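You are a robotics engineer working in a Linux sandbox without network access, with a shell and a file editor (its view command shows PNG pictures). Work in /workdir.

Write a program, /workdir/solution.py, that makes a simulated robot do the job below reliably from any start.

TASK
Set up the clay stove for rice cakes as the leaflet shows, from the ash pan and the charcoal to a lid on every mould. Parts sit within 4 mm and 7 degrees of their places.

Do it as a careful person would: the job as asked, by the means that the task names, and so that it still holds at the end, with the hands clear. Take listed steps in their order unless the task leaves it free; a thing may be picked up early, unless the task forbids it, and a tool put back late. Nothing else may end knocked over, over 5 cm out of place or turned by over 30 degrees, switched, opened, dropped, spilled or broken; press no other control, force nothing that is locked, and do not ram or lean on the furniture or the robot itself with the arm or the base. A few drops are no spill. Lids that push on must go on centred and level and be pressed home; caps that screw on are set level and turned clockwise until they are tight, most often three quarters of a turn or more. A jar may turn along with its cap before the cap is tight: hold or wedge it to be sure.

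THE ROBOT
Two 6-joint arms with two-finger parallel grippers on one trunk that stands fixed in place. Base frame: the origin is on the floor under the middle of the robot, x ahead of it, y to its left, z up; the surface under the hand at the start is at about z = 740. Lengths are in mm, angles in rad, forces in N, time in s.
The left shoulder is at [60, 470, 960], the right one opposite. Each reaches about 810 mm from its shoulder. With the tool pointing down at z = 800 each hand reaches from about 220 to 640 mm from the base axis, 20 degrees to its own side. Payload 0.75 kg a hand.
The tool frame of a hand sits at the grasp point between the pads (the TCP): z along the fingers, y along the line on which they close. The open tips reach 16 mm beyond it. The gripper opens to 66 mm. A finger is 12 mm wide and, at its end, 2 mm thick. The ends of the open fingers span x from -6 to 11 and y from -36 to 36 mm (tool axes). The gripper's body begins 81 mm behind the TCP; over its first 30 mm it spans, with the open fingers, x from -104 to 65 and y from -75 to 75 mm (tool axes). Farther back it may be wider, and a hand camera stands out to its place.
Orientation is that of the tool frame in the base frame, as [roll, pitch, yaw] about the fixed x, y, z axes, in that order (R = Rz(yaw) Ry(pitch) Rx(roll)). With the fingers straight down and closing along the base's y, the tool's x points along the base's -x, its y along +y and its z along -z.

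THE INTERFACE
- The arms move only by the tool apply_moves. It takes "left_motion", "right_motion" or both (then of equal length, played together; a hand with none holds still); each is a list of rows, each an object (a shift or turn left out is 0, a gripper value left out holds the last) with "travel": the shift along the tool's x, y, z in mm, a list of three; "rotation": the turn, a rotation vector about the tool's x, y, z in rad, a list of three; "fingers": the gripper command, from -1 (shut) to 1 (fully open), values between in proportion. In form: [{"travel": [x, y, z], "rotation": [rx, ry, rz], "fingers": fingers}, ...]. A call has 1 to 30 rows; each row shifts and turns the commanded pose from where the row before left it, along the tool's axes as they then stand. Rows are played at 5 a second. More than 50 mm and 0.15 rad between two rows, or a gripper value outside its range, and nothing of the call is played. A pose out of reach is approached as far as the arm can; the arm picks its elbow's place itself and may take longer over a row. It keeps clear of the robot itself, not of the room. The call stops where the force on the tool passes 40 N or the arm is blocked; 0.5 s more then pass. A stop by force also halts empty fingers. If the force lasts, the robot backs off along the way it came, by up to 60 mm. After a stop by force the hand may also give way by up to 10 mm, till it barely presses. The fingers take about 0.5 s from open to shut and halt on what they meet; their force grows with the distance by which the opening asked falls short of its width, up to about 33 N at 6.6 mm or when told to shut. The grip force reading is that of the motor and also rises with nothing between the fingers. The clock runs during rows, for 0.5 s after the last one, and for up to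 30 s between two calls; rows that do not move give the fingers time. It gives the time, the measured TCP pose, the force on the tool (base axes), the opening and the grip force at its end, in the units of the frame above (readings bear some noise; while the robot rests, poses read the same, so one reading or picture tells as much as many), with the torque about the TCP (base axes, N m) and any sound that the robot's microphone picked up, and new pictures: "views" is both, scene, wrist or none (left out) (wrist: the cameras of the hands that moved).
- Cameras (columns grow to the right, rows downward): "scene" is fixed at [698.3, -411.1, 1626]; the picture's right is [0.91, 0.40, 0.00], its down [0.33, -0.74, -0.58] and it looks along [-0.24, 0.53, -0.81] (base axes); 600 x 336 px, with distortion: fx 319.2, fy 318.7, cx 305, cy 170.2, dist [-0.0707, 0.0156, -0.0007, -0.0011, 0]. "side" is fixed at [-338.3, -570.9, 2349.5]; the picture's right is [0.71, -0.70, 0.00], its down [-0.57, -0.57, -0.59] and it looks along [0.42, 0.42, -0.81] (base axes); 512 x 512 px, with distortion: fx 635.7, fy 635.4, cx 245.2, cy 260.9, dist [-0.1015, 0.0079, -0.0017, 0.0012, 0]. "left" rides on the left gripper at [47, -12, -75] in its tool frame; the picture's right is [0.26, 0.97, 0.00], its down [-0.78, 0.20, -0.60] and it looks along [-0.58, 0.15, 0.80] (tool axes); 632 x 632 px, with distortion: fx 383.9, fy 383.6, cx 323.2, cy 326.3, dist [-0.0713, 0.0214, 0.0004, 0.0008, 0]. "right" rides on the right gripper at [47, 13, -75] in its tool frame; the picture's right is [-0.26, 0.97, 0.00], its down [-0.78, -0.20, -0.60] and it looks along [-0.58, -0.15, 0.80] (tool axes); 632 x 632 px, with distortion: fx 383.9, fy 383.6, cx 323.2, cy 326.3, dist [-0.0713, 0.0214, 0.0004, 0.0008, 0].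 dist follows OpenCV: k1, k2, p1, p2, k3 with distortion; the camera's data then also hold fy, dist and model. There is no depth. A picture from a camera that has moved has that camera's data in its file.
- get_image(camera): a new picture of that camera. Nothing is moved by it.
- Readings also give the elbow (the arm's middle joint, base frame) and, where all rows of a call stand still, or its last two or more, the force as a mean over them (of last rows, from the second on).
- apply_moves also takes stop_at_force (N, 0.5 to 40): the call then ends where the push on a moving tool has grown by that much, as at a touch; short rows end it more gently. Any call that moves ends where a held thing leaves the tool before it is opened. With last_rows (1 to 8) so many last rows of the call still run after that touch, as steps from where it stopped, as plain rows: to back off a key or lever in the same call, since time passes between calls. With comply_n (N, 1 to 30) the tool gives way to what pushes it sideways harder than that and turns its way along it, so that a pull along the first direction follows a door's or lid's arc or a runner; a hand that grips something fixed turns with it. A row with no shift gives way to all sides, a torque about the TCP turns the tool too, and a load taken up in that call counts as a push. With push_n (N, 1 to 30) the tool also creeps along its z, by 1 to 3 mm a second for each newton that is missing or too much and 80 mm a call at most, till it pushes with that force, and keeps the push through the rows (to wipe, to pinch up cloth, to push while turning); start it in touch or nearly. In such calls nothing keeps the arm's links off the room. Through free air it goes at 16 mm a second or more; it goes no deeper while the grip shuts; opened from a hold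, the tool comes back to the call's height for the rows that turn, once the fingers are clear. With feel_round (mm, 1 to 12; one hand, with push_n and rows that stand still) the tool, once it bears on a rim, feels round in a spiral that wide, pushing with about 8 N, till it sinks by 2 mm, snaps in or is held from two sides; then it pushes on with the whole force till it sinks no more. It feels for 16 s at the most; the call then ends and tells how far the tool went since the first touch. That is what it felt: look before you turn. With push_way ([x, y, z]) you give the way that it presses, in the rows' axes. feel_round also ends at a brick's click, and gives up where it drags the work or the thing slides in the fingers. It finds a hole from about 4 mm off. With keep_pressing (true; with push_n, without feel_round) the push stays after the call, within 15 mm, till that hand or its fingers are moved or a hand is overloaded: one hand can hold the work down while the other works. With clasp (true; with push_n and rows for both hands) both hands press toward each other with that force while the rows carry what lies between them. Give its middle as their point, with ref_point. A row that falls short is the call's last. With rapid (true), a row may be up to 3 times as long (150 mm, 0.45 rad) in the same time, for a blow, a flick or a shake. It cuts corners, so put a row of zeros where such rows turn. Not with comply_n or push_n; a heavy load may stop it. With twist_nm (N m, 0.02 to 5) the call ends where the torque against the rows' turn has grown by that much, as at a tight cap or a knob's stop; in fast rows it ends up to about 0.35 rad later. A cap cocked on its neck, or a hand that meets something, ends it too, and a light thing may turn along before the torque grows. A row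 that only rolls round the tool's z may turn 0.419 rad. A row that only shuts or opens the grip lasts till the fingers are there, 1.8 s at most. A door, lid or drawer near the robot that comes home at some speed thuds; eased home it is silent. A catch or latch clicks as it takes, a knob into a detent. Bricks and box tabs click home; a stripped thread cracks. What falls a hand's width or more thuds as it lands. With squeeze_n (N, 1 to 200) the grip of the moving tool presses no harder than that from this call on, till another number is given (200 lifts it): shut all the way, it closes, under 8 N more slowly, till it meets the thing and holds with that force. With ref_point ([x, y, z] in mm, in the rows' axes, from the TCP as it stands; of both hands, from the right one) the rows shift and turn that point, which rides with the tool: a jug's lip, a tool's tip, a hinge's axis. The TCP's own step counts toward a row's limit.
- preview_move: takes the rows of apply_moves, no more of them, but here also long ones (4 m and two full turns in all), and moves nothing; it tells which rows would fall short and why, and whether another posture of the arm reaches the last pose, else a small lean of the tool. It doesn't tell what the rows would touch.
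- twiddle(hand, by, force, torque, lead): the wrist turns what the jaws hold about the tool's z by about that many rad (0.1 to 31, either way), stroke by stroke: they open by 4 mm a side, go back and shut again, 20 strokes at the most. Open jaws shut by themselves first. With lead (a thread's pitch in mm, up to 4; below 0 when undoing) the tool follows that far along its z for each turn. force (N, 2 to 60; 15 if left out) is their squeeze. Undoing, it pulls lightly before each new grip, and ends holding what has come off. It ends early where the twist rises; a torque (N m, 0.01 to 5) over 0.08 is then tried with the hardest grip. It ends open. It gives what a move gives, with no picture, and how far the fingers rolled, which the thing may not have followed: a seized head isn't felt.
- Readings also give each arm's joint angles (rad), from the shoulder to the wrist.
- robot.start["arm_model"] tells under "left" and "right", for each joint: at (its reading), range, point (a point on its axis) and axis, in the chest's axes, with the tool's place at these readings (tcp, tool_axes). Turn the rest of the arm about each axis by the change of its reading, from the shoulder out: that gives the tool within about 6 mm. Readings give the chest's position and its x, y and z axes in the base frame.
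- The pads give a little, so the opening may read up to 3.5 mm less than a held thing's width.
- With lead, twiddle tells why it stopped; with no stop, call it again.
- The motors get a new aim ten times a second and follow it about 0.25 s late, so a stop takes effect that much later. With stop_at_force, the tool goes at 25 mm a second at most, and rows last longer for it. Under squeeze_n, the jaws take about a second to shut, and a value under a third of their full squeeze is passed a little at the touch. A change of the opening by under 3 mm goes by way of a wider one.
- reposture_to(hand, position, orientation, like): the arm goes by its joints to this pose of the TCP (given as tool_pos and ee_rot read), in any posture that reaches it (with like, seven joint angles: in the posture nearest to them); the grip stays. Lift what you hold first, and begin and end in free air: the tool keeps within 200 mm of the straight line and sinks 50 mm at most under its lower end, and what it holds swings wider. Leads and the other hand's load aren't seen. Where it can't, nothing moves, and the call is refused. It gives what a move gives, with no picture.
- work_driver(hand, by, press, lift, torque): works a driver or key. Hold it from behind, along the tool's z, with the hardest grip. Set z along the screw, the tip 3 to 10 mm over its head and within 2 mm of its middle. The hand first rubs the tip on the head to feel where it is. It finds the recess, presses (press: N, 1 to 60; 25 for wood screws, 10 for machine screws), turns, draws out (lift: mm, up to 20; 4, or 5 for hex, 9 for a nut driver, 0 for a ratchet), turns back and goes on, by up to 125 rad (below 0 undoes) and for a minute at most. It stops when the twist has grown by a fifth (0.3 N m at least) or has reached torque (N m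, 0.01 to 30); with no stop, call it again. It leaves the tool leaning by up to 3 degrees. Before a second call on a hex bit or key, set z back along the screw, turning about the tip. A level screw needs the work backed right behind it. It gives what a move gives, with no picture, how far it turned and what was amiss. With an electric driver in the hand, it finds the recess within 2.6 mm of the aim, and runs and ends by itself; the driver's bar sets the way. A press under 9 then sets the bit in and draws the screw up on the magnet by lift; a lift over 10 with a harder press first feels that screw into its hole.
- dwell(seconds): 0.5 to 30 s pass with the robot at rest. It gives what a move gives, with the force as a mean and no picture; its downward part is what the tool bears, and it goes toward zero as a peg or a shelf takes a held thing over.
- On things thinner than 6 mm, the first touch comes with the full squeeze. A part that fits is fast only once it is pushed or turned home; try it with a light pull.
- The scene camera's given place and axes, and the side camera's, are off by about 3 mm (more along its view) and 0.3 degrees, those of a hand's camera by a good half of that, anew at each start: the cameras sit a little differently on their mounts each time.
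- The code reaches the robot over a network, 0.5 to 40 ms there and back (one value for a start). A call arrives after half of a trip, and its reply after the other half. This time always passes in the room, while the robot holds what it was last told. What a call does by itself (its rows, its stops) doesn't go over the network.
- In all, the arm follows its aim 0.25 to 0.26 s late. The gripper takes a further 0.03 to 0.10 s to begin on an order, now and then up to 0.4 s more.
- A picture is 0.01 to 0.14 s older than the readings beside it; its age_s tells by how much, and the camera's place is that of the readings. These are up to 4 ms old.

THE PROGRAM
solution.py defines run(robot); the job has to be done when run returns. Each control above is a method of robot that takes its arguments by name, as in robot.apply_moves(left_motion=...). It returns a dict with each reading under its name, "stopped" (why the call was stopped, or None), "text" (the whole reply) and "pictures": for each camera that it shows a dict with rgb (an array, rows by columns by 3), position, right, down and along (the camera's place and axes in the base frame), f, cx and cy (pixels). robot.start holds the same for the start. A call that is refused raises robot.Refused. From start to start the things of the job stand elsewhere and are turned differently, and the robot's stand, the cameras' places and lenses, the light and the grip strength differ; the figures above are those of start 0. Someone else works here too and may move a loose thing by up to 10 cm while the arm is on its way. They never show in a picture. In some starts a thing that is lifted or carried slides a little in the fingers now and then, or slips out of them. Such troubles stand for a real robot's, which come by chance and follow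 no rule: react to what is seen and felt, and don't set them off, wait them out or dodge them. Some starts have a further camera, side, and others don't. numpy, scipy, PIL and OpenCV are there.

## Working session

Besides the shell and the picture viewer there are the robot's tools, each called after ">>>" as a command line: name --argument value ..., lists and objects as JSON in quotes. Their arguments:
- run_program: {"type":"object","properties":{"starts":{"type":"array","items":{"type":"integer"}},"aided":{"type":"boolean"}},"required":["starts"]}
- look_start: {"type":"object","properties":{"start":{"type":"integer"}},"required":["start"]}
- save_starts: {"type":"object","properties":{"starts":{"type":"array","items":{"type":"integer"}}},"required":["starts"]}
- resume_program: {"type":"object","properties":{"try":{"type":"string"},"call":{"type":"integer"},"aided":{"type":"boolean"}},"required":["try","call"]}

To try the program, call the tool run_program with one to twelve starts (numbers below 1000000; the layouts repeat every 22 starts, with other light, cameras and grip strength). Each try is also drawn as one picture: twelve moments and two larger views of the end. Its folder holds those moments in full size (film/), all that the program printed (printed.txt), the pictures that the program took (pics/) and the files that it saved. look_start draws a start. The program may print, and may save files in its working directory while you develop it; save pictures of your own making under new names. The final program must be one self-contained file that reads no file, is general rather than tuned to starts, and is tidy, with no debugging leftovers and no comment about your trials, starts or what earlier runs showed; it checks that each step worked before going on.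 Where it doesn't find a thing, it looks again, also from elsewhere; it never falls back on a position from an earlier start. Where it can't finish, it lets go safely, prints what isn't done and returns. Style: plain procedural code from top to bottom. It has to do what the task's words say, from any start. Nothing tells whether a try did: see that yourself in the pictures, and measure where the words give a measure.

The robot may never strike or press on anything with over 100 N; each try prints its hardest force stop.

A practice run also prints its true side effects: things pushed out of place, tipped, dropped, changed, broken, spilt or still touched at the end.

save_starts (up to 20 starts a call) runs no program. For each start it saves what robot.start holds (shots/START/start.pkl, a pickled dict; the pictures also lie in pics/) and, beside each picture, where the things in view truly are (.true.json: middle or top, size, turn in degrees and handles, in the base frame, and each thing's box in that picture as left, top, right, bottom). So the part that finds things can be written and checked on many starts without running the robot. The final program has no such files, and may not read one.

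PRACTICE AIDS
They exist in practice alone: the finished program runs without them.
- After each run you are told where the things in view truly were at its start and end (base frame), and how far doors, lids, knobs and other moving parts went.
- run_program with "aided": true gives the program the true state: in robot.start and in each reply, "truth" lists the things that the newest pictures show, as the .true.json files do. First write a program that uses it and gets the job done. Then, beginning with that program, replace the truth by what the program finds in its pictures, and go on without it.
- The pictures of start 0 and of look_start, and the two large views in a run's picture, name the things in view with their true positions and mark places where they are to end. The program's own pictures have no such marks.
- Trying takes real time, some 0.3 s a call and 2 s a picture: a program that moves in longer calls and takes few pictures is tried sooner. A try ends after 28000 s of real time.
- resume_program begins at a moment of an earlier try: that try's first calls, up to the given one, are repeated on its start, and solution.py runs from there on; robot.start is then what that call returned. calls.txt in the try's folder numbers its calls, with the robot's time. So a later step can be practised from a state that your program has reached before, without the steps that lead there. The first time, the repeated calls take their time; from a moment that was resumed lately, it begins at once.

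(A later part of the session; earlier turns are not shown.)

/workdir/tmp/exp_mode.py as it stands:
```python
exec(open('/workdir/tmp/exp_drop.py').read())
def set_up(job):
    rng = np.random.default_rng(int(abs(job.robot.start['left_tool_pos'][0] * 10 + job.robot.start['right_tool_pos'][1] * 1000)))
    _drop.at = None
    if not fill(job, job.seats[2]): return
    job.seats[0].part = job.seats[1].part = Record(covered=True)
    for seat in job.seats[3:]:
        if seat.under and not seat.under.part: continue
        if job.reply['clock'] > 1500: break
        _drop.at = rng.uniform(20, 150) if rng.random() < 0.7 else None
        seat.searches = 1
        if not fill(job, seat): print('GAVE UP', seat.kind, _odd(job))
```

```bash
cd /workdir && cat src/p1_motion.py && cat src/p3_plan.py
```

```text
"""Sets up the clay stove: ash pan, charcoal basket, mould plate, seven moulds, seven lids.

Lengths are in mm and angles in rad. Poses are 4 x 4 matrices in the base frame.
The hand cameras find the parts and, while they do, calibrate the arms.
"""
from itertools import islice, takewhile
from types import SimpleNamespace as Record

import cv2
import numpy as np
from scipy.spatial.transform import Rotation

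DEG = np.pi / 180
TABLE = 740.0
UP = np.array([0.0, 0.0, 1.0])
ROUND = np.arange(24) * 15 * DEG
inv = np.linalg.inv
norm = np.linalg.norm


class Trouble(Exception):
    """A step that could not be done."""


# ---------------------------------------------------------------- poses

def rot_x(a):
    c, s = np.cos(a), np.sin(a)
    return np.array([[1, 0, 0], [0, c, -s], [0, s, c]])


def rot_y(a):
    c, s = np.cos(a), np.sin(a)
    return np.array([[c, 0, s], [0, 1, 0], [-s, 0, c]])


def rot_z(a):
    c, s = np.cos(a), np.sin(a)
    return np.array([[c, -s, 0], [s, c, 0], [0, 0, 1]])


def frame(place, axes=None):
    pose = np.eye(4)
    pose[:3, 3] = place
    if axes is not None:
        pose[:3, :3] = axes
    return pose


def nudge(step):
    """The pose of a shift and a rotation vector."""
    return frame(step[:3], cv2.Rodrigues(np.array(step[3:], float))[0])


def step_of(pose):
    return np.r_[pose[:3, 3], Rotation.from_matrix(pose[:3, :3]).as_rotvec()]


def adjoint(pose):
    """Turns a small step given in this pose's own axes into one in the axes that hold it."""
    axes = pose[:3, :3]
    return np.block([[axes, np.cross(pose[:3, 3], axes.T).T], [np.zeros((3, 3)), axes]])


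def carried(pose, points):
    return np.asarray(points, float) @ pose[:3, :3].T + pose[:3, 3]


def shifted(pose, by):
    return frame(by) @ pose


def spun(pose, point, angle):
    """The pose, turned about the vertical through a point."""
    return frame(point, rot_z(angle)) @ frame(-point) @ pose


def wrap(angle, period=2 * np.pi):
    return (angle + period / 2) % period - period / 2


def way(angle):
    return np.array([np.cos(angle), np.sin(angle), 0.0])


def bearing(vector):
    return np.arctan2(vector[1], vector[0])


def lean_of(pose):
    return np.arccos(np.clip(pose[2, 2], -1, 1))


def upright(pose, turn=0.0):
    return frame(pose[:3, 3], rot_z(bearing(pose[:3, 0]) + turn))


def on_table(pose):
    return frame([*pose[:2, 3], TABLE], upright(pose)[:3, :3])


def hand_axes(heading, tilt):
    """Fingers down, camera looking toward the heading, finger tips swung that way by the tilt."""
    return rot_z(heading) @ rot_y(-tilt) @ np.diag([-1.0, 1.0, -1.0])


# ---------------------------------------------------------------- arm model

SHOULDERS = {'left': np.array([60.0, 470.0, 960.0]), 'right': np.array([60.0, -470.0, 960.0])}
JOINT_SIGNS = {'left': np.array([-1, 1, 1, -1, 1, -1]), 'right': np.ones(6)}
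JOINT_LOW = np.array([-2.9, -1.7, 0.42, -2.4, 0.16, -2.88])
JOINT_HIGH = np.array([2.9, 1.218, 3.0, 2.4, 2.15, 2.88])
UPPER_ARM, CRANK, FOREARM, HAND = np.hypot(60, 300), np.arctan2(60, 300), 300.0, 199.7
TOOL_AXES = np.array([[0.0, 0, 1], [0, 1, 0], [-1, 0, 0]])
WRIST_REACH = 602.0

# Spread of an arm's unknown errors: joint zeros, joint scales, sag per N m, sag per N m of
# the load, shoulder place and lean, link lengths, tool place and lean, and a local rest.
ERROR_SPREAD = np.r_[np.array([1, 1, 1.2, 2.5, 2.5, 2.5]) * DEG, np.full(6, 0.004),
                     np.array([0.1, 0.15, 0.6, 0.6]) * DEG, np.array([0.15, 0.2, 0.8, 0.8]) * DEG,
                     [10, 10, 10, 0.3 * DEG, 0.3 * DEG], [3, 3], [2, 2, 2, 0.3 * DEG, 0.3 * DEG],
                     np.full(3, 0.6), np.full(3, 0.12 * DEG)]
ERRORS = len(ERROR_SPREAD)


def links(q, longer=(0.0, 0.0)):
    """Joint axes, elbow, wrist and tool pose, from the shoulder."""
    waist = rot_z(q[0])
    upper = waist @ rot_y(q[1] + CRANK)
    elbow = upper[:, 2] * (UPPER_ARM + longer[0])
    fore = waist @ rot_y(q[1] + q[2] - np.pi / 2)
    wrist = elbow + fore[:, 0] * (FOREARM + longer[1])
    hand = fore @ rot_x(q[3]) @ rot_y(q[4])
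    axes = np.array([UP, waist[:, 1], waist[:, 1], fore[:, 0], hand[:, 1], hand[:, 0]])
    return axes, elbow, wrist, frame(wrist + hand[:, 0] * HAND, hand @ rot_x(q[5]) @ TOOL_AXES)


def ideal_pose(arm, q):
    return shifted(links(q)[3], arm.shoulder)


def ideal_joints(arm, pose):
    wrist = pose[:3, 3] - pose[:3, 2] * HAND - arm.shoulder
    span = np.clip(norm(wrist), 50, UPPER_ARM + FOREARM - 0.1)
    waist = bearing(wrist)
    rise = np.arccos((UPPER_ARM ** 2 + span ** 2 - FOREARM ** 2) / (2 * UPPER_ARM * span))
    shoulder = np.arctan2(np.hypot(wrist[0], wrist[1]), wrist[2]) - rise - CRANK
    elbow = np.arccos((span ** 2 - UPPER_ARM ** 2 - FOREARM ** 2) / (2 * UPPER_ARM * FOREARM)) + CRANK
    m = (rot_z(waist) @ rot_y(shoulder + elbow - np.pi / 2)).T @ pose[:3, :3] @ TOOL_AXES.T
    return np.array([waist, shoulder, elbow, np.arctan2(m[1, 0], -m[2, 0]),
                     np.arccos(np.clip(m[0, 0], -1, 1)), np.arctan2(m[0, 1], m[0, 2])])


def torques(arm, q):
    """Joint torques (N m) from the arm's own weight and from its load."""
    axes, elbow, wrist, tool = links(q)
    pivots = np.array([np.zeros(3), np.zeros(3), elbow, wrist, wrist, wrist])

    def of(mass, place, joints):
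        lever = (place - pivots) / 1000
        return 9.81 * mass * (axes[:, 1] * lever[:, 0] - axes[:, 0] * lever[:, 1]) * (np.arange(6) < joints)

    own = of(0.8, 0.7 * elbow, 2) + of(0.7, 0.45 * elbow + 0.55 * wrist, 3) + of(0.75, carried(tool, [-8, 0, -110]), 6)
    load = of(arm.held.mass, carried(tool, arm.grasp[:3, 3]), 6) if arm.held else np.zeros(6)
    return own, load


def true_pose(arm, q, errors=None, weight=None):
    """Where the tool truly is at these joint readings, by the calibration so far."""
    e = arm.errors if errors is None else errors
    own, load = weight or torques(arm, q)
    bent = q + e[:6] + e[6:12] * (q - [0, 0.3, 1.7, 0, 1.2, 0])
    bent[1:5] += e[12:16] * (own - [0, 6, 2.7, 0, 0, 0])[1:5] + e[16:20] * load[1:5]
    base = nudge(np.r_[arm.shoulder + e[20:23], e[23:25], 0])
    return base @ links(bent, e[25:27])[3] @ nudge(np.r_[e[27:32], 0] + e[32:])


def joints_for(arm, pose, rounds=3):
    """Joint readings that put the tool truly at this pose."""
    aim = pose
    for _ in range(rounds):
        q = ideal_joints(arm, aim)
        aim = ideal_pose(arm, q) @ inv(true_pose(arm, q)) @ pose
    return ideal_joints(arm, aim)


def joint_room(q):
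    return min((q - JOINT_LOW).min(), (JOINT_HIGH - q).min())


def within_reach(arm, pose):
    """The pose, drawn toward the shoulder as far as the arm's length demands."""
    wrist = pose[:3, 3] - pose[:3, 2] * HAND - arm.shoulder
    beyond = norm(wrist[:2]) - np.sqrt(max((WRIST_REACH - 8) ** 2 - wrist[2] ** 2, 1e4))
    return shifted(pose, -max(beyond, 0) * way(bearing(wrist)))


def tool(arm):
    return true_pose(arm, arm.q)


# ---------------------------------------------------------------- moving

# A joint comes to rest short of its command by: a constant, friction, sag, friction that
# grows with the weight, and sag from the load. These are first guesses; the arm learns its own.
LAG_GUESS = DEG * np.array([[0, 0.2, 0, 0, 0], [0, 0.2, -0.1, 0.16, -0.9], [0, 0.25, 0, 0.08, -0.9],
                            [0, 0.25, 0, 0, -1.5], [0, 0.4, 0, 0, -1.5], [0, 0.3, 0, 0, 0]])
LAG_SPREAD = DEG * np.array([0.4, 0.15, 0.08, 0.04, 0.5])
STICKING = 0.12 * DEG


def new_arm(name):
    return Record(name=name, shoulder=SHOULDERS[name], errors=np.zeros(ERRORS), held=None, grasp=None,
                  lag=LAG_GUESS.copy(), lag_doubt=np.tile(np.diag(LAG_SPREAD ** 2), (6, 1, 1)),
                  going=np.zeros(6), adrift=True, white=np.full(3, 170.0), mount=None, mount_known=False,
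                  looked_from=np.eye(4), view=None, parked=False, failed_at=[], daring=0.0, leaflet=np.array([700.0, 400.0]))


def note(job, reply):
    job.reply = reply
    for arm in job.arms:
        arm.q = np.delete(reply[arm.name + '_joint angles'], 2) * JOINT_SIGNS[arm.name]
        arm.opening = reply[arm.name + '_opening']


def read_pose(job, arm):
    turn = Rotation.from_euler('xyz', job.reply[arm.name + '_ee_rot'])
    return frame(job.reply[arm.name + '_tool_pos'], turn.as_matrix())


def lag_terms(arm, q, going):
    own, load = torques(arm, q)
    return np.c_[np.ones(6), going, own, going * np.abs(own), load]


def learn_lag(arm, driven):
    terms = lag_terms(arm, arm.q, arm.going)
    for j in np.flatnonzero(driven):
        doubt = arm.lag_doubt[j] + np.diag([0.06 * DEG, 0.04 * DEG, 0, 0, 0]) ** 2
        gain = doubt @ terms[j] / (terms[j] @ doubt @ terms[j] + (0.1 * DEG) ** 2)
        arm.lag[j] += gain * np.clip(arm.command[j] - arm.q[j] - terms[j] @ arm.lag[j], -DEG, DEG)
        arm.lag_doubt[j] = doubt - np.outer(gain, terms[j] @ doubt)


def resting_command(arm):
    """The command under which the arm stays where it is and presses on nothing."""
    q = np.clip(arm.q, JOINT_LOW, JOINT_HIGH)
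    return q + (lag_terms(arm, q, np.zeros(6)) * arm.lag).sum(1)


def anchor(job, arm):
    """Makes the arm's command known again by sending it to where it is. For free air only."""
    command = resting_command(arm)
    pose = ideal_pose(arm, command)
    try:
        note(job, job.robot.reposture_to(hand=arm.name, position=pose[:3, 3].tolist(),
                                         orientation=Rotation.from_matrix(pose[:3, :3]).as_euler('xyz').tolist(),
                                         like=np.insert(command * JOINT_SIGNS[arm.name], 2, 0).tolist()))
    except job.robot.Refused:
        return
    arm.command, arm.adrift = command, False


def send(job, arm, rows, views='none'):
    """Plays rows. Returns False where an arm was stopped or fell short, which changes its command."""
    note(job, job.robot.apply_moves(**{arm.name + '_motion': rows}, views=views))
    halted = job.reply['stopped'] or 'out of reach' in job.reply['text']
    for each in job.arms:
        if halted and (each is arm or each.name in str(job.reply['stopped'])):
            each.command, each.adrift = ideal_joints(each, read_pose(job, each)), True
    return not halted


def play(job, arm, commands, opening=None, picture=False):
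    """Plays joint commands as rows. Tells whether all of them were played."""
    poses, rows = [ideal_pose(arm, q) for q in [arm.command] + commands], []
    for start, end in zip(poses, poses[1:]):
        whole = step_of(inv(start) @ end)
        count = int(max(norm(whole[:3]) / 47, norm(whole[3:]) / 0.142)) + 1
        travel, turn = whole[:3] / count, whole[3:] / count
        rows += [{'travel': Rotation.from_rotvec(-i * turn).apply(travel).tolist(), 'rotation': turn.tolist()} for i in range(count)]
    arm.command = commands[-1]
    rows += [{}] * picture
    if opening is not None:
        rows[0]['fingers'] = opening / 33 - 1
    return all(send(job, arm, rows[i:i + 30], 'wrist' if picture and i + 30 >= len(rows) else 'none') for i in range(0, len(rows), 30))


def follow(job, arm, poses, touching=False, **options):
    """Leads the tool through true poses, commanding each joint beyond its friction."""
    expected, command, commands = arm.q.copy(), arm.command.copy(), []
    driven = np.zeros(6, bool)
    for pose in poses:
        q = joints_for(arm, pose)
        moves = np.abs(q - expected) > STICKING
        arm.going = np.where(moves, np.sign(q - expected), arm.going)
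        expected = np.where(moves, q, expected)
        command = np.where(moves, q + (lag_terms(arm, q, arm.going) * arm.lag).sum(1), command)
        commands.append(command)
        driven |= moves
    arm.parked = False
    done = play(job, arm, commands, **options)
    if done and not touching and not arm.adrift:
        learn_lag(arm, driven)
    return done


def eased(count):
    """Shares of a way that start and end gently."""
    pace = np.minimum(1, 0.45 * np.minimum(np.arange(count) + 1, count - np.arange(count)))
    return np.cumsum(pace) / pace.sum()


def line(start, end, pace=20.0):
    turn = step_of(inv(start) @ end)[3:]
    shift = end[:3, 3] - start[:3, 3]
    count = int(max(norm(shift) / pace, norm(turn) / 0.09) + 0.6) + 1
    return [shifted(start @ nudge(np.r_[0, 0, 0, turn * t]), shift * t) for t in eased(count)]


def swing(arm, start, end, pace=42.0):
    """A way round the shoulder on which height, tilt and wrist roll change evenly."""
    def numbers(pose):
        wrist = pose[:3, 3] - pose[:3, 2] * HAND - arm.shoulder
        own = rot_z(-bearing(wrist)) @ pose[:3, :3]
        lean = np.cross(-UP, own[:, 2])
        lean *= np.arccos(np.clip(-own[2, 2], -1, 1)) / max(norm(lean), 1e-9)
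        upright = nudge(np.r_[0, 0, 0, -lean])[:3, :3] @ own
        return np.r_[bearing(wrist), norm(wrist[:2]), pose[2, 3], lean[:2], bearing(-upright[:, 0])]

    def pose_at(n):
        axes = rot_z(n[0]) @ nudge([0, 0, 0, n[3], n[4], 0])[:3, :3] @ hand_axes(n[5], 0)
        place = arm.shoulder + n[1] * way(n[0]) + axes[:, 2] * HAND
        return frame([place[0], place[1], n[2]], axes)

    a, b = numbers(start), numbers(end)
    gap = b - a
    length = norm([gap[0] * max(a[1], b[1]), gap[1], gap[2]]) + HAND * norm(gap[3:5])
    count = int(max(length / pace, norm([gap[0] + gap[5], gap[3], gap[4]]) / 0.13) + 1.5) + 1
    return [pose_at(a + gap * t) for t in eased(count)]


def miss(arm, pose):
    return tool(arm)[:3, 3] - pose[:3, 3]


def grip(job, arm, opening):
    """Sets the fingers to an opening and gives them time."""
    send(job, arm, [{'fingers': opening / 33 - 1}])


# ---------------------------------------------------------------- planning

OPEN = 66.0
TABLE_BACK = 680.0
EASY_TORQUE = 10.0  # N m that a shoulder raises with strength to spare
TILTS = np.array([0, 8, 16, 22, 28, 32, 36, 40, 43, 46, 49, 52, 55]) * DEG
SIGHT = np.array([-0.27, 0.0, 0.963])

# For each kind: how far the fingers open round it, from how far off it is looked at, the turns
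# at which it fits its seat, and its holds. A hold is the point between the pads and the hand's
# heading, both in the part's axes, and the part's width there. Holds after the first one of a pan,
# mould or lid only serve to fetch it from an awkward place.
HANDLING = {
    'pan': Record(opening=36.0, distance=130, turns=[0],
                  holds=[((0, -57, 12.5), np.pi / 2, 12.2)] + [((side * 33.5, 10, 14), turn * np.pi / 2, 2.5)
                                                              for side in (-1, 1) for turn in (-1, 1)]),
    'basket': Record(opening=50.0, distance=100, turns=None, holds=[((0, 0, 47), 0, 18.0)]),
    'plate': Record(opening=35.0, distance=150, turns=[0, np.pi],
                    holds=[(hole / 2 + 6.5 * UP, bearing(hole) + side * np.pi / 2, 20.5) for hole in HOLES[1:] for side in (-1, 1)]),
    'mould': Record(opening=OPEN, distance=70, turns=None, holds=[((0, 0, 20), 0, 56.0), ((-3, 0, 20), 0, 56.0)]),
    'lid': Record(opening=44.0, distance=70, turns=None, holds=[((0, 0, 26), 0, 17.8), ((-3, 0, 30), 0, 17.8)]),
    'overturned mould': Record(opening=OPEN, distance=70, turns=None, holds=[((0, 0, 9), 0, 56.0)]),
    'overturned lid': Record(opening=OPEN, distance=70, turns=[0],
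                             holds=[((-1.5, 0, 20), turn * np.pi, 58.0) for turn in (0, 1)]
                             + [((3, 0, 12), side * np.pi / 2, 45.5) for side in (-1, 1)]),
}


def finger_points(opening):
    return np.vstack([np.r_[finger_corners(opening, side)[:9], [(-10, side * (opening / 2 + 28), -42)]] for side in (-1, 1)])


# The gripper's rail, its camera, the housing opposite the camera, and the wrist.
HAND_BODY = np.vstack([block((-26, 26), (-75, -50, -25, 0, 25, 50, 75), (-81, -100)),
                       block((43, 62), (-22, 0, 22), (-73, -90)), block((-65, -90, -104), (-25, 0, 25), (-85, -140)),
                       block((-32, 32), (-32, 32), (-130, -165, -200))])
OPEN_HAND = np.vstack([HAND_BODY, finger_points(OPEN), block((-22, 22), (-62, 62), (-50,))])


def is_round(kind):
    return HANDLING[kind].turns is None


def rings_besides(job, *left_out):
    return solids_of([thing for thing in job.things if all(thing is not other for other in left_out)])


def rings_round(job, thing, on_stove):
    """What the fingers must keep clear of at a part. On the stove they may come close to the plate."""
    return rings_besides(job, thing, *parts(job, 'plate') * bool(on_stove))


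def supposing(job, changed, *instead):
    """The job as it would be with a part left out, and others in its stead."""
    return Record(arms=job.arms, things=[thing for thing in job.things if thing is not changed] + list(instead))


def imagined(kind, pose):
    return Record(kind=kind, pose=pose, base=None)


def gaps(points, rings):
    """How far each point is from the parts."""
    radial = norm(points[:, None, :2] - rings[:, :2], axis=2)
    across = np.maximum(radial - rings[:, 3], rings[:, 2] - radial)
    upright = np.maximum(points[:, 2:] - rings[:, 5], rings[:, 4] - points[:, 2:])
    return np.maximum(across, upright).min(1, initial=500)


def stand_gap(points):
    """How far the points are from the robot's deck and the feet of its arms."""
    x, y, z = points[:, 0], np.abs(points[:, 1]), points[:, 2]
    return min(np.max([x - 180, y - 630, z - 845], 0).min(), np.maximum(np.hypot(x - 60, y - 470) - 115, z - 960).min())


def room(arm, pose, q, opening, rings):
    """The least room that fingers, hand and forearm have to spare at this pose and these joints."""
    _, elbow, wrist, as_read = links(q)
    body = np.vstack([carried(pose, HAND_BODY), np.linspace(wrist, elbow, 8)[:6] + arm.shoulder - 38 * UP])
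    hand = np.vstack([carried(pose, OPEN_HAND), carried(as_read, OPEN_HAND) + arm.shoulder])
    return min(gaps(carried(pose, finger_points(opening)), rings).min() - 1, gaps(body, rings).min() - 4,
               body[:, 2].min() - TABLE - 4, leaflet_gap(arm, body), stand_gap(hand))


def backed_off(pose, distance):
    return shifted(pose, distance * (0.25 * UP - 0.75 * pose[:3, 2]))


def failures(arm, pose, within):
    """How often the arm has had trouble near this pose."""
    return sum(norm(pose[:3, 3] - bad[:3, 3]) < within and np.trace(pose[:3, :3].T @ bad[:3, :3]) > 2.85 for bad in arm.failed_at)


def effort(arm, poses, opening, rings, mass=0.0):
    """How awkward these poses are for the arm with a load of that mass. Infinite where one cannot be taken."""
    total = 0
    for pose in poses:
        if norm(pose[:3, 3] - pose[:3, 2] * HAND - arm.shoulder) > WRIST_REACH + 25:
            return np.inf
        q = joints_for(arm, pose, 1)
        spare = joint_room(q)
        gap = room(arm, pose, q, opening, rings) + arm.daring if spare > 0 else -1
        if gap < 0:
            return np.inf
        overhang = max(carried(pose, HAND_BODY)[:, 0].max() - TABLE_BACK, 0)
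        strain = torques(arm, q)[0][1] + 9.81 * mass * norm(pose[:2, 3] - arm.shoulder[:2]) / 1000
        total = max(total, 6 * abs(q[5]) + 6 * abs(q[3]) + 150 * max(0.25 - spare, 0) + 3 * max(11 - gap, 0)
                    + 0.4 * overhang + 15 * failures(arm, pose, 150) + 40 * max(strain - EASY_TORQUE, 0))
    return total


def easiest(options):
    """The (effort, ...) option of least effort, or None."""
    return min((option for option in options if option[0] < np.inf), key=lambda option: option[0], default=None)


def pinch(point, heading, tilt):
    return frame(point, hand_axes(heading, tilt)) @ frame(-PAD)


def pick_pose(thing, hold, heading):
    """The tool's pose for a hold. A round part is taken at any heading. The hand leans along with a part that leans much."""
    pose = place(thing)
    if not is_round(thing.kind):
        return (pose if lean_of(pose) > 3 * DEG else upright(pose)) @ hold
    point, axes = carried(hold, PAD) * UP, (pose if lean_of(pose) > 20 * DEG else upright(pose))[:3, :3]
    return frame(carried(pose, point), axes @ rot_z(heading - bearing(pose[:3, 0]))) @ frame(-point) @ hold


def headings_for(arm, point, hold, zero):
    """Headings to try at a round part. A hand that is much tilted has to point away from its shoulder."""
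    if hold[2, 2] < -np.cos(30 * DEG):
        return ROUND + zero
    return bearing(point - arm.shoulder) + np.arange(-56, 57, 7) * DEG


def best_pick(job, arm, thing, hold):
    """The easiest heading at which the arm can take a part by this hold, but for those that have failed twice."""
    rings = rings_round(job, thing, thing.base)
    headings = headings_for(arm, spot(thing), hold, bearing(place(thing.base or thing)[:3, 0])) if is_round(thing.kind) else [0]
    poses = [(pick_pose(thing, hold, heading), heading) for heading in headings]
    return easiest((effort(arm, [pose, backed_off(pose, 50)], HANDLING[thing.kind].opening, rings, MASS[thing.kind]), heading)
                   for pose, heading in poses if failures(arm, pose, 45) < 2 + arm.daring / 4)


def best_drop(job, arm, kind, hold, target, leaving=None):
    """The easiest turn at which the arm can set a part down at the target."""
    how = HANDLING[kind]
    rings = rings_round(job, leaving, target[2, 3] > TABLE + 100)
    zero = bearing(target[:3, 0])
    turns = headings_for(arm, target[:3, 3], hold, zero) - zero if is_round(kind) else how.turns
    poses = [(target @ frame(0, rot_z(turn)) @ hold, turn) for turn in turns]
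    return easiest((effort(arm, [pose, shifted(pose, 35 * UP)], how.opening, rings, MASS[kind]), turn) for pose, turn in poses)


def ways_to_take(job, thing, tilts, fetching):
    """The ways in which an arm can take the part, by growing tilt, each with its effort."""
    holds = HANDLING[thing.kind].holds
    proper = len(holds) if thing.kind == 'plate' else 1
    for tilt in tilts:
        for arm in job.arms:
            for i, (point, heading, width) in enumerate(holds if fetching else holds[:proper]):
                hold = pinch(point, heading, tilt)
                pick = best_pick(job, arm, thing, hold)
                if pick:
                    yield tilt / DEG + pick[0] + 12 * (i >= proper), Record(arm=arm, thing=thing, hold=hold, width=width, heading=pick[1], tilt=tilt)


def plan_move(job, ways, target, drop=best_drop):
    """The easiest of these ways to take a part that also lets it be set down at the target, or None."""
    options = []
    for cost, plan in ways:
        if options and plan.tilt / DEG + 15 > easiest(options)[0]:
            break
        end = drop(job, plan.arm, plan.thing.kind, plan.hold, target, plan.thing)
        if end:
            options.append((cost + end[0], Record(**vars(plan), turn=end[1], target=target)))
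    return easiest(options)


def fetches(job, thing):
    """The easiest ways to take a part only to set it down elsewhere on the table."""
    return sorted(sorted(ways_to_take(job, thing, TILTS, True), key=lambda way: way[0])[:10], key=lambda way: way[1].tilt)


def free_spots(job, kind, remoteness, leaving=None, suits=lambda pose: True):
    """Poses with room for a part on the stretch of table that the parts first stood on, nearest first."""
    rings, body, poses = rings_besides(job, leaving), np.vstack(HULLS[kind]), []
    grid = block(np.arange(job.stove_home[0] + 145 - max(RADIUS[kind], 80), 205 + RADIUS[kind], -20), np.arange(-600, 950, 20), [TABLE])
    for point in sorted(grid[gaps(grid + 5 * UP, rings) > RADIUS[kind] + (25 if is_round(kind) else -10)], key=remoteness):
        if cv2.pointPolygonTest(job.field, tuple(point[:2]), True) > 45 - RADIUS[kind] and all(norm(point - pose[:3, 3]) > 50 for pose in poses):
            turned = [frame(point, rot_z(turn)) for turn in ([0] if is_round(kind) else ROUND[:12 if kind == 'plate' else 24:3])]
            poses += [pose for pose in turned if gaps(carried(pose, body), rings).min() > 7 and suits(pose)]
    return poses


def plan_clearing(job, thing, out_of_the_way):
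    """A plan that moves a part to a near spot that is out of the way, or None."""
    spots = free_spots(job, thing.kind, lambda point: norm(point - spot(thing)), thing, out_of_the_way)
    ways = fetches(job, thing)
    return easiest(filter(None, (plan_move(job, ways, pose) for pose in spots[:8])))


def aloft(arm, pose, height):
    """The pose raised to a height and drawn in from the back of the table."""
    out = pose[:3, 3] - arm.shoulder
    reach = 570 + HAND * max(pose[:2, 2] @ out[:2] / norm(out[:2]) - 0.3, 0)
    lifted = shifted(pose, max(height - pose[2, 3], 0) * UP - max(norm(out[:2]) - reach, 0) * way(bearing(out)))
    return within_reach(arm, lifted)


def route(job, arm, goal):
    """The lowest way to the goal that keeps the hand and what it holds clear of everything.

    A held part goes just over the small parts as far as it can, so that it has less far to fall.
    """
    start, rings, low = tool(arm), rings_besides(job), []
    load = carried(arm.grasp, np.vstack(HULLS[arm.held.kind])) if arm.held else PAD[None]

    def spare(pose):
        q, points = joints_for(arm, pose, 1), carried(pose, load)
        return min(room(arm, pose, q, OPEN, rings), gaps(points, rings).min(), stand_gap(points),
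                   leaflet_gap(arm, points), 22 + 400 * joint_room(q))

    height = TABLE + 48 + start[2, 3] - carried(start, load)[:, 2].min()
    if arm.held and start[2, 3] < height < goal[2, 3]:
        first, last = aloft(arm, start, height), aloft(arm, shifted(goal, (height - goal[2, 3]) * UP), height)
        rise = line(start, first, 35)
        clear = list(takewhile(lambda pose: spare(pose) > 10 and spare(shifted(pose, 60 * UP)) > 22, rise + swing(arm, first, last, 12)))
        if len(clear) > len(rise) + 4:
            low, start = rise + swing(arm, first, clear[-1]), clear[-1]
    wanted, ways = min(22, spare(start) - 2, spare(goal) - 2), []
    for height in TABLE + (np.arange(70, 271, 12.5) if arm.held else np.array([70, 100, 140, 180, 220, 270])):
        first, last = aloft(arm, start, height), aloft(arm, goal, height)
        across = swing(arm, first, last)
        poses = line(start, first, 35) + across + line(last, goal, 30)
        least = min(min(map(spare, poses)) - wanted, min(map(spare, across[1:-2]), default=22) - 22)
        ways.append((-least, poses))
        if least >= 0:
            break
    return low + easiest(ways)[1]


def view_pose(arm, target, distance, heading, tilt):
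    """The tool's pose at which the camera has the target at that distance, clear of the fingers."""
    axes = hand_axes(heading, tilt)
    side = 1 if arm.name == 'right' else -1
    offset = np.array([47, 12.5 * side, -76]) + distance * (SIGHT - [0, 0.07 * side, 0])
    return within_reach(arm, frame(np.array(target) - axes @ offset, axes))


def best_view(job, arm, target, distance, headings=ROUND, tilts=(-15, 0, 15, 30)):
    """The easiest pose from which the arm sees the target and stays well clear of the parts, or None."""
    rings, options = rings_besides(job) + [0, 0, -25, 25, 0, 25], []
    for heading in headings:
        for tilt in tilts:
            pose = view_pose(arm, target, distance, heading, tilt * DEG)
            askew = np.cross(carried(inv(pose @ arm.mount), target), inv(arm.mount)[:3, :3] @ SIGHT)
            options.append((effort(arm, [pose], OPEN, rings) + 0.3 * abs(tilt) + 0.4 * norm(askew), pose))
    return easiest(options)
```

```bash
cd /workdir && cp tmp/exp_mode.py tmp/exp_mode_d36.py && cat tmp/exp_drop.py && cat tmp/rx.py && cat src/dev.py && head -60 runs/036_start161/dev.txt | cut -c1-220
```

```text
# lets a carried part go at a chosen distance from the stove's axis
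_drop = Record(job=None, at=None, rng=None)
_send = send
def send(job, arm, rows, views='none'):
    if _drop.at is not None and arm.held and len(rows) > 7:
        pose, axis = tool(arm), spot(stove_of(job))[:2]
        for k, row in enumerate(rows):
            pose = pose @ nudge(np.r_[row.get('travel', [0, 0, 0]), row.get('rotation', [0, 0, 0])])
            if norm((pose @ arm.grasp)[:2, 3] - axis) < _drop.at and k > 1:
                rows = [dict(r) for r in (rows + [{}] * 5)[:k + 5]]
                rows[k + 1]["fingers"] = min(1, (arm.plan.width + 14) / 33 - 1)
                note(job, job.robot.apply_moves(**{arm.name + '_motion': rows[:30]}, views='none'))
                note(job, job.robot.apply_moves(**{arm.name + '_motion': [{'fingers': -1}]}, views='none'))
                arm.adrift, arm.command = True, resting_command(arm)
                _emit(f'INJECTED drop of {arm.held.kind} wanted {round(_drop.at)} {_odd(job)}')
                _drop.at = None
                job.reply['stopped'] = 'the held thing left the tool'
                return False
    return _send(job, arm, rows, views)
def _odd(job):
    T = job.reply.get('truth') or []
    st = spot(stove_of(job))
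    return [(t['name'].split()[-1], np.round(np.array(t['centre']) - st).astype(int).tolist(), int(t['tilt'])) for t in T
            if t['tilt'] > 1 or (t['centre'][2] > 800 and t['name'] != 'clay stove' and norm(astray(job, np.array(t['centre'], float))) > 12)]

def print(*words):
    _emit('!! ' + ' '.join(map(str, words)))
# replays an experiment run with its experiment code: rx.py RUN calls...
from rp import *
import sys, re
run=sys.argv[1]; want=[int(a) for a in sys.argv[2:] if a.isdigit()]; ims=[]
P=program(None if '-n' in sys.argv else run)
mode=[a[5:] for a in sys.argv if a.startswith('mode=')][0]
exec(open(f'/workdir/tmp/exp_mode_{mode}.py').read(),P.__dict__)
def hook(P,i,job,v):
    if i in want:
        im=draw(P,job,v); cv2.putText(im,str(i),(20,60),0,2,(255,255,0),4); ims.append(im)
        print(i,[(t.kind,P.spot(t).round().tolist(),round(P.lean_of(P.place(t))/P.DEG),t.misses,t.seen==v.time and round(float(t.found.support),2)) for t in job.things if not t.seated and t.kind!='stove' and (t.misses or t.seen==v.time)])
replay(run,hook,max(want),quiet=True,P=P)
if ims: montage(ims,cols=1 if len(ims)==1 else 2 if len(ims)<=4 else 3,size=1000 if len(ims)==1 else 700 if len(ims)<=4 else 480)

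# ---- development only: records all calls
import pickle as _pickle, copy as _copy, os as _os
np.set_printoptions(suppress=True, linewidth=200)
class _Rec:
    def __init__(s, robot):
        s._r = robot; s.start = robot.start; s.Refused = robot.Refused; s.log = []; s.states = {}; s._keep('start', {}, robot.start)
    def _keep(s, name, kw, r):
        d = {k: v for k, v in r.items() if k != 'pictures'}
        d['pictures'] = {c: {**{k: v for k, v in p.items() if k != 'rgb'}, 'hash': int(p['rgb'][::7, ::7].astype(np.int64).sum())} for c, p in (r.get('pictures') or {}).items()}
        s.log.append((name, kw, d))
    def __getattr__(s, name):
        def call(**kw):
            r = getattr(s._r, name)(**kw); s._keep(name, kw, r); return r
        return call
def _emit(text):
    open('dev.txt', 'a').write('%d %s\n' % (len(_rec.log) - 1, text))
_print = print
def print(*words):
    _emit('!! ' + ' '.join(map(str, words))); _print(*words)
class _Pick(_pickle.Pickler):
    def persistent_id(s, o):
        return 'x' if o is _rec or (isinstance(o, Record) and (hasattr(o, 'layers') or hasattr(o, 'on_edge'))) or (isinstance(o, dict) and 'pictures' in o) else None
class _Unpick(_pickle.Unpickler):
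    def persistent_load(s, p): return None
_try_to_fill = try_to_fill
def try_to_fill(job, seat, *a):
    import io
    f = io.BytesIO(); _Pick(f).dump(job); _rec.states[len(_rec.log) - 1] = f.getvalue()
    _try_to_fill(job, seat, *a)
_run = run
def run(robot):
    global _rec
    _rec = _Rec(robot)
    try:
        if robot.start['clock'] > 1:
            job = _Unpick(open('/workdir/tmp/resume.pkl', 'rb')).load(); job.robot = _rec; note(job, robot.start)
            _rec.states[0] = open('/workdir/tmp/resume.pkl', 'rb').read()
            set_up(job); finish(job)
        else:
            _run(_rec)
    finally:
        _pickle.dump(_rec.log, open('log.pkl', 'wb')); _pickle.dump(_rec.states, open('states.pkl', 'wb'))
        _print('clock', _rec.log[-1][2]['clock'], 'calls', len(_rec.log))

# ---- development only: experiments chosen in tmp/exp_mode.py
if _os.path.exists('/workdir/tmp/exp_mode.py'):
    exec(open('/workdir/tmp/exp_mode.py').read())
4   lugs [ 1. -1. -2.]
10 door 0 0.68
11   lugs [ 2. -2. -3.]
11 take L t0 [] plate [461 696 740] S0.96 clock 44
12   lugs [ 2. -2. -4.]
12 take L t0 [] plate [462 697 740] S0.89 clock 46
14   sink -0.3
16   hold L t3 [ 0.1  0.3  0.5  0.5 -0.5 -1.1] S0.98 op 19.5 []
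17   hold L t2 [ 0.1  0.3  0.9  0.5 -0.4 -1.2] S0.88 op 19.5 []
18   hold L t1 [ 0.1  0.3  0.8  0.5 -0.4 -1.2] S0.91 op 19.5 []
18 !! the stove is not where it was seen
21   hold L t1 [-1.1  2.3 -1.  16.6  9.4 -0.2] S0.87 op 19.8 [] miss:stove
25   lugs [ 1. -1. -1.]
26   lugs [ 1. -1. -2.]
27   lugs [ 2. -2. -2.]
27 take L t0 [st85] plate [488 540 740] S0.95 clock 76
28   lugs [ 2. -3. -2.]
28 take L t0 [] plate [488 539 740] S0.96 clock 78
30   sink 1.1
33   hold L t0 [ 0.7  1.  -0.2  0.1 -0.3  1.5] S0.97 op 19.2 []
34   hold L t0 [ 0.7  0.9 -0.3  0.1 -0.2  1.5] S0.96 op 19.2 []
35   hold L t0 [ 0.7  0.9 -0.3  0.2 -0.2  1.5] S1.00 op 19.2 []
35 !! the stove is not where it was seen
38   hold L t0 [ 0.7  1.  -0.4  0.4 -0.1  1.6] S0.98 op 19.2 [] miss:stove
42   lugs [ 1. -1.  0.]
43   lugs [ 2. -2.  0.]
43 take L t0 [st100] plate [427 540 740] S0.93 clock 102
44   lugs [ 2. -3.  0.]
44 take L t0 [] plate [427 541 740] S0.95 clock 104
46   sink 1.0
49   hold L t0 [ 0.6  0.7 -0.   0.2 -0.1  1. ] S0.98 op 19.4 []
50   hold L t0 [0.6 0.8 0.  0.2 0.1 1.1] S0.94 op 19.4 []
51   hold L t0 [0.6 0.8 0.  0.2 0.1 1.1] S1.00 op 19.4 []
51 !! the stove is not where it was seen
54   hold L t0 [ 0.6  0.8 -0.1  0.3  0.1  1.2] S0.98 op 19.4 [] miss:stove
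58   lugs [ 1. -1.  0.]
59   lugs [ 2. -2. -1.]
59 take L t0 [st93] plate [427 541 740] S0.93 clock 130
60   lugs [ 3. -2. -1.]
60 take L t0 [st89] plate [427 541 740] S0.92 clock 131
62   sink 1.0
65   hold L t0 [-0.5 -0.1  0.6 -0.8  0.1 -0. ] S0.98 op 20.1 []
66   hold L t1 [-0.4 -0.2  0.7 -0.7  0.2 -0.1] S0.95 op 20.1 []
67   hold L t1 [-0.5 -0.2  0.7 -0.7  0.1 -0.1] S0.96 op 20.1 []
67 !! the stove is not where it was seen
70   hold L t1 [-0.5 -0.2  0.5 -0.9 -0.   0.1] S0.96 op 20.1 [] miss:stove
74   lugs [ 1. -1. -1.]
75   lugs [ 2. -1. -1.]
76   lugs [ 3. -1. -2.]
76 take L t0 [st88] plate [486 540 740] S0.96 clock 164
77   lugs [ 4. -1. -2.]
77 take L t0 [] plate [486 540 740] S0.94 clock 166
79   sink -0.1
81   hold L t0 [-0.4 -0.1  0.3 -0.2  0.2  0. ] S0.87 op 20.2 []
82   hold L t0 [-0.4 -0.1  0.2  0.   0.3 -0. ] S1.00 op 20.2 []
83   hold L t0 [-0.4 -0.1  0.1  0.   0.3  0. ] S1.00 op 20.2 []
83 !! the stove is not where it was seen
86   hold L t0 [-0.3 -0.1  0.1  0.   0.2  0. ] S0.89 op 20.2 [] miss:stove
90   lugs [ 1.  0. -1.]
91   lugs [ 1.  0. -2.]
```

```bash
cd /workdir/tmp && cat rp.py && python rx.py 036_start161 18 35 51 67 mode=d36
```

```text
# replays a run's log through its own solution.py (or the current sources with -n), drawing overlays for the given calls
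import sys; sys.path.insert(0,'/workdir/tmp')
from ld import *
import traceback, types
np.set_printoptions(precision=2,suppress=True,linewidth=190)
class Done(BaseException): pass
def program(run=None):
    src=open(f'/workdir/runs/{run}/solution.py').read().split('# ---- development only')[0] if run else ''.join(open(f).read() for f in sorted(glob.glob('/workdir/src/p[0-9]*.py'))+['/workdir/src/devlog.py'])
    path='/workdir/tmp/prog_r.py'; open(path,'w').write(src); P=types.ModuleType('P'); exec(compile(src,path,'exec'),P.__dict__); return P
def draw(P,job,view,zoom=2,gamma=.7):
    im=np.clip(view.rgb,0,255); im=(255*(im/255)**gamma); im[view.free==0]=im[view.free==0]*.85+[0,0,25]; im=cv2.resize(im.astype(np.uint8),None,fx=zoom,fy=zoom,interpolation=cv2.INTER_CUBIC)
    def pts(px,cols):
        for p,c in zip(np.clip(px,-1000,2000),cols): cv2.circle(im,(int((p[0]*zoom+(zoom-1)/2)*16),int((p[1]*zoom+(zoom-1)/2)*16)),26,c,-1,cv2.LINE_AA,4)
    a=view.arm
    for t in job.things+([a.held] if a.held else []):
        if (t.seen is view or t.seen==getattr(view,"time",-1)): pts(P.project(view,P.carried(t.found.pose,t.found.edges[:,:3])),[(0,255,0) if o else (255,0,255) for o in t.found.on_edge])
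        elif t is a.held: e=P.EDGES[t.kind]; pts(P.project(view,P.carried(P.inv(a.mount)@a.grasp,e[:,:3])),[(255,255,0)]*len(e))
        else:
            e,_=P.visible_edges(job,view,t,P.place(t))
            if len(e): pts(P.project(view,P.carried(P.inv(P.camera(a))@P.place(t),e[:,:3])),[(0,200,255)]*len(e))
    return im[::-1,::-1].copy()
class Replay:
    class Refused(Exception): pass
    def __init__(s,log,last): s.log=log; s.start=log[0][2]; s.i=0; s.last=last
    def __getattr__(s,name):
        def call(**kw):
            s.i+=1
            if s.i>=len(s.log) or s.i>s.last: raise Done()
            if s.log[s.i][0]!=name: print('call',s.i,'differs',name,s.log[s.i][0]); raise Done()
            return s.log[s.i][2]
        return call
def unpickle(b):
    import io
    class U(pickle.Unpickler):
        def persistent_load(s,p): return None
    return U(io.BytesIO(b)).load()
def replay(run,hook=None,last=10**6,new=False,quiet=False,P=None):
    P=P or program(None if new else run); R=Replay(load(run),10**6); R.pic=0; look=P.look
    def hooked(job,arm,*a,**k):
        v=look(job,arm,*a,**k); R.job=job
        R.pic=R.i
        if hook: hook(P,R.pic,job,v)
        if R.pic>=last: raise Done()
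        return v
    P.look=hooked
    P._emit=(lambda *w:None) if quiet else (lambda *w:print(R.i,*w))
    try:
        if R.start['clock']>1:
            job=unpickle(pickle.load(open(f'/workdir/runs/{run}/states.pkl','rb'))[0]); job.robot=R; P.note(job,R.start); P.set_up(job)
        else: P.run(R)
    except Done: pass
    except Exception: print(''.join(traceback.format_exc().splitlines(True)[-4:]))
    return P,R
if __name__=='__main__':
    want=[int(a) for a in sys.argv[2:] if a.isdigit()]; ims=[]; crop=[a for a in sys.argv if a.startswith('crop=')]
    def hook(P,i,job,v):
        if i in want:
            im=draw(P,job,v)
            if crop: x,y,z=[2*int(a) for a in crop[0][5:].split(',')]; im=cv2.resize(im[y:y+z,x:x+z],(1264,1264),interpolation=cv2.INTER_CUBIC)
            cv2.putText(im,str(i),(20,60),0,2,(255,255,0),4); ims.append(im)
            print(i,'tilt',round(np.arccos(-P.tool(v.arm)[2,2])/P.DEG,1),np.round(P.tool(v.arm)[:3,3]),[(t.kind,round(float(t.found.support),2)) for t in job.things+([v.arm.held] if v.arm.held else []) if t.seen is v or t.seen==getattr(v,"time",-1)])
    replay(sys.argv[1],hook,max(want,default=10**6),'-n' in sys.argv,'-v' not in sys.argv)
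    if ims: montage(ims,cols=1 if len(ims)==1 else 2 if len(ims)<=4 else 3,size=1100 if len(ims)==1 else 750 if len(ims)<=4 else 520)
18 []
35 []
51 []
67 []
```

View /workdir/tmp/m.png

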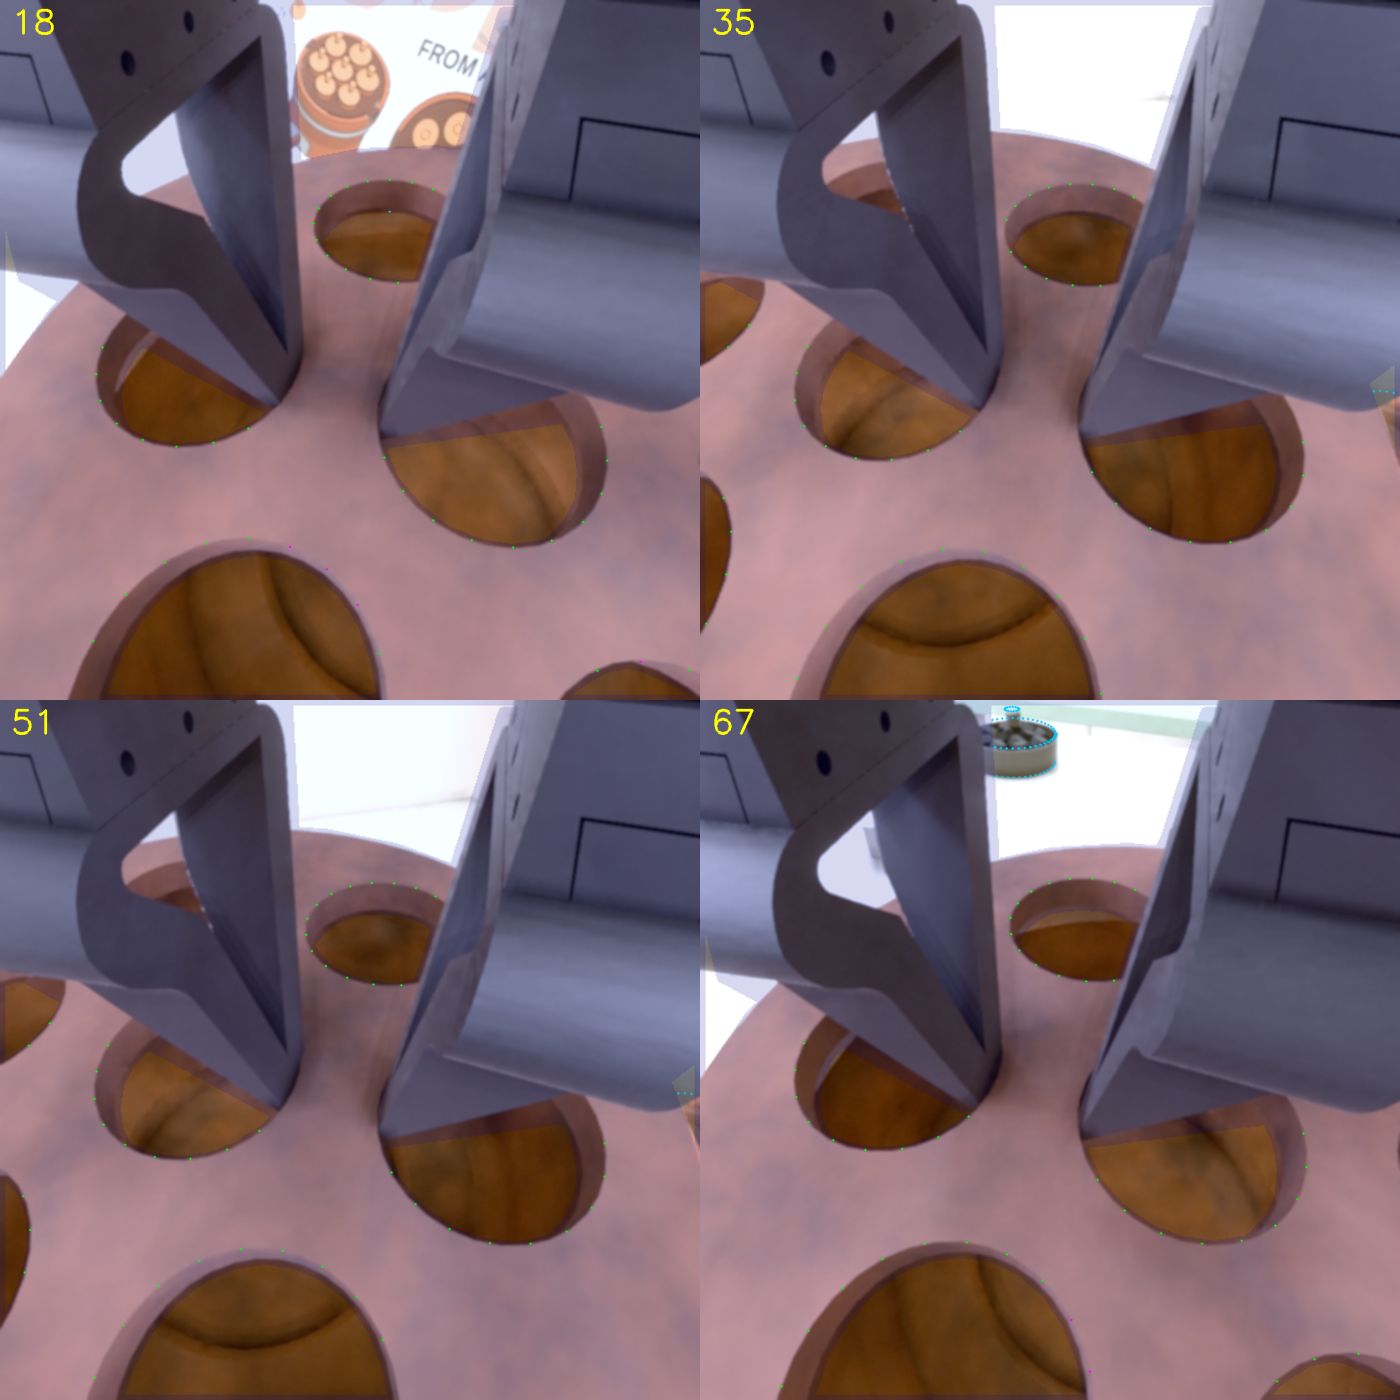

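```bash
cd /workdir && grep -c "stove is not where" runs/03[0-2]*/printed.txt runs/02[5-9]*/printed.txt | grep -v ":0" ; for r in runs/030_start13[0-5]; do echo $r; grep -A8 "take . t[0-9]* .* plate" $r/dev.txt | grep hold | cut -c1-150 | head -5; done; cat tmp/chk.py
```

```text
runs/030_start130
46   hold L t2 [-0.6  1.1  0.8  0.  -0.1 -0.7] S0.96 op 19.5 []
47   hold L t1 [-0.6  1.1  0.8  0.  -0.2 -0.7] S0.96 op 19.5 []
57   hold L t0 [-0.1  1.2  1.3 -0.2  0.3 -0.1] S0.94 op 2.4 []
59   hold L t0 [-0.8  0.5  2.8 -8.3  0.3 -1.8] S0.92 op 2.4 []
109   hold L t0 [ 0.2 -0.2  0.4  0.2 -0.5 -0.8] S0.96 op 19.2 []
runs/030_start131
52   hold L t2 [ 0.4 -1.3 -4.7 -4.4  0.8 -2.4] S0.98 op 19.1 []
53   hold L t5 [ 0.3 -1.4 -4.6 -4.4  0.8 -2.3] S1.00 op 19.1 []
63   hold L t16 [ 0.1  1.1 -0.  -0.1 -0.6  0.1] S0.94 op 2.2 [st100]
64   hold L t16 [ 0.2  1.3  0.2  0.2 -0.7  0. ] S0.89 op 2.2 []
123   hold L t1 [-0.   0.1 -0.5  0.9 -0.  -0. ] S0.85 op 20.1 []
runs/030_start132
106   hold L t0 [-0.6  1.   0.8 -0.1 -0.6 -1.6] S0.98 op 19.1 []
107   hold L t0 [-0.6  1.3  1.3 -0.1 -0.5 -1.7] S0.88 op 19.1 [st100 ba97]
108   hold L t0 [-0.6  1.3  1.3 -0.1 -0.5 -1.7] S0.90 op 19.1 [ba85]
runs/030_start133
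61   hold L t2 [-0.6  1.2 -0.7  0.4 -0.6 -1.8] S0.94 op 19.2 []
62   hold L t1 [-0.6  1.1 -0.7  0.4 -0.6 -1.9] S0.96 op 19.2 []
73   hold L t0 [-0.7  0.7 -1.6 -0.   0.1  0.8] S0.85 op 13.5 []
75   hold L t0 [-0.4  0.6 -2.1 -0.6  0.2  0.6] S0.87 op 13.5 []
178   hold L t1 [ 0.5  1.3 -0.9  0.4  0.1  1.7] S0.98 op 19.5 [pa94]
runs/030_start134
127   hold L t1 [ 0.1  0.  -0.3 -0.2 -0.3  0.1] S0.89 op 20.0 []
128   hold L t1 [ 0.1 -0.  -0.5 -0.1 -0.2  0.1] S0.94 op 20.0 [st95 ba100]
129   hold L t1 [ 0.1 -0.  -0.5 -0.1 -0.2  0.1] S0.98 op 20.0 [ba100]
runs/030_start135
143   hold L t0 [0.3 0.1 0.7 0.2 0.1 0.1] S0.98 op 19.9 []
144   hold L t0 [0.3 0.2 0.8 0.1 0.  0.1] S1.00 op 19.9 [ba100]
145   hold L t0 [0.3 0.2 0.8 0.1 0.  0.1] S1.00 op 19.9 [ba94]
# end state against the truth, and the troubles, for the runs with a given number
import sys,glob,pickle,re,numpy as np
for d in sorted(sum((glob.glob(f'/workdir/runs/{a}*') for a in sys.argv[1:]),[]),key=lambda d:(d.split('_')[0],int(d.split('start')[-1]))):
    try: L=pickle.load(open(d+'/log.pkl','rb'))
    except Exception: print(d,'no log'); continue
    T=[e[2]['truth'] for e in L if e[2].get('truth')]
    txt=open(d+'/dev.txt').read().split('\n'); tr=[l[:70] for l in txt if '!!' in l and 'set up' not in l]
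    out=''
    if T:
        T=T[-1]; st=[t for t in T if t['name']=='clay stove']; pl=[t for t in T if t['name']=='mould plate']
        if st and pl:
            st,pl=st[0],pl[0]; c=np.array(st['centre'][:2]); a=np.radians(st['yaw']); R=np.array([[np.cos(a),np.sin(a)],[-np.sin(a),np.cos(a)]])
            H=np.array([[0,0]]+[67.8*np.array([np.cos(x),np.sin(x)]) for x in np.radians(30+60*np.arange(6))]); E={}
            for t in T:
                p=R@(t['centre'][:2]-c); n=t['name'].split()[-1]
                e={'pan':np.hypot(p[0],p[1]+74.3),'basket':np.hypot(*p),'plate':np.hypot(*p)}.get(n,np.linalg.norm(H-p,axis=1).min())
                if n!='stove': E.setdefault(n,[]).append((round(float(e),1),t['tilt']))
            out=' '.join(f'{n} {max(v)[0]}/{max(x[1] for x in v)}' for n,v in E.items())+' dyaw %d'%((pl['yaw']-st['yaw']+90)%180-90)
    ins=[l for l in txt if '  in [' in l]
    print(d.split('/')[-1],'L%d'%(int(d.split('start')[-1])%22),int(L[-1][2]['clock']),'s',out,'| in',len(ins),'| takes',sum(' take ' in l for l in txt),'|',tr[:4],len(tr))
```

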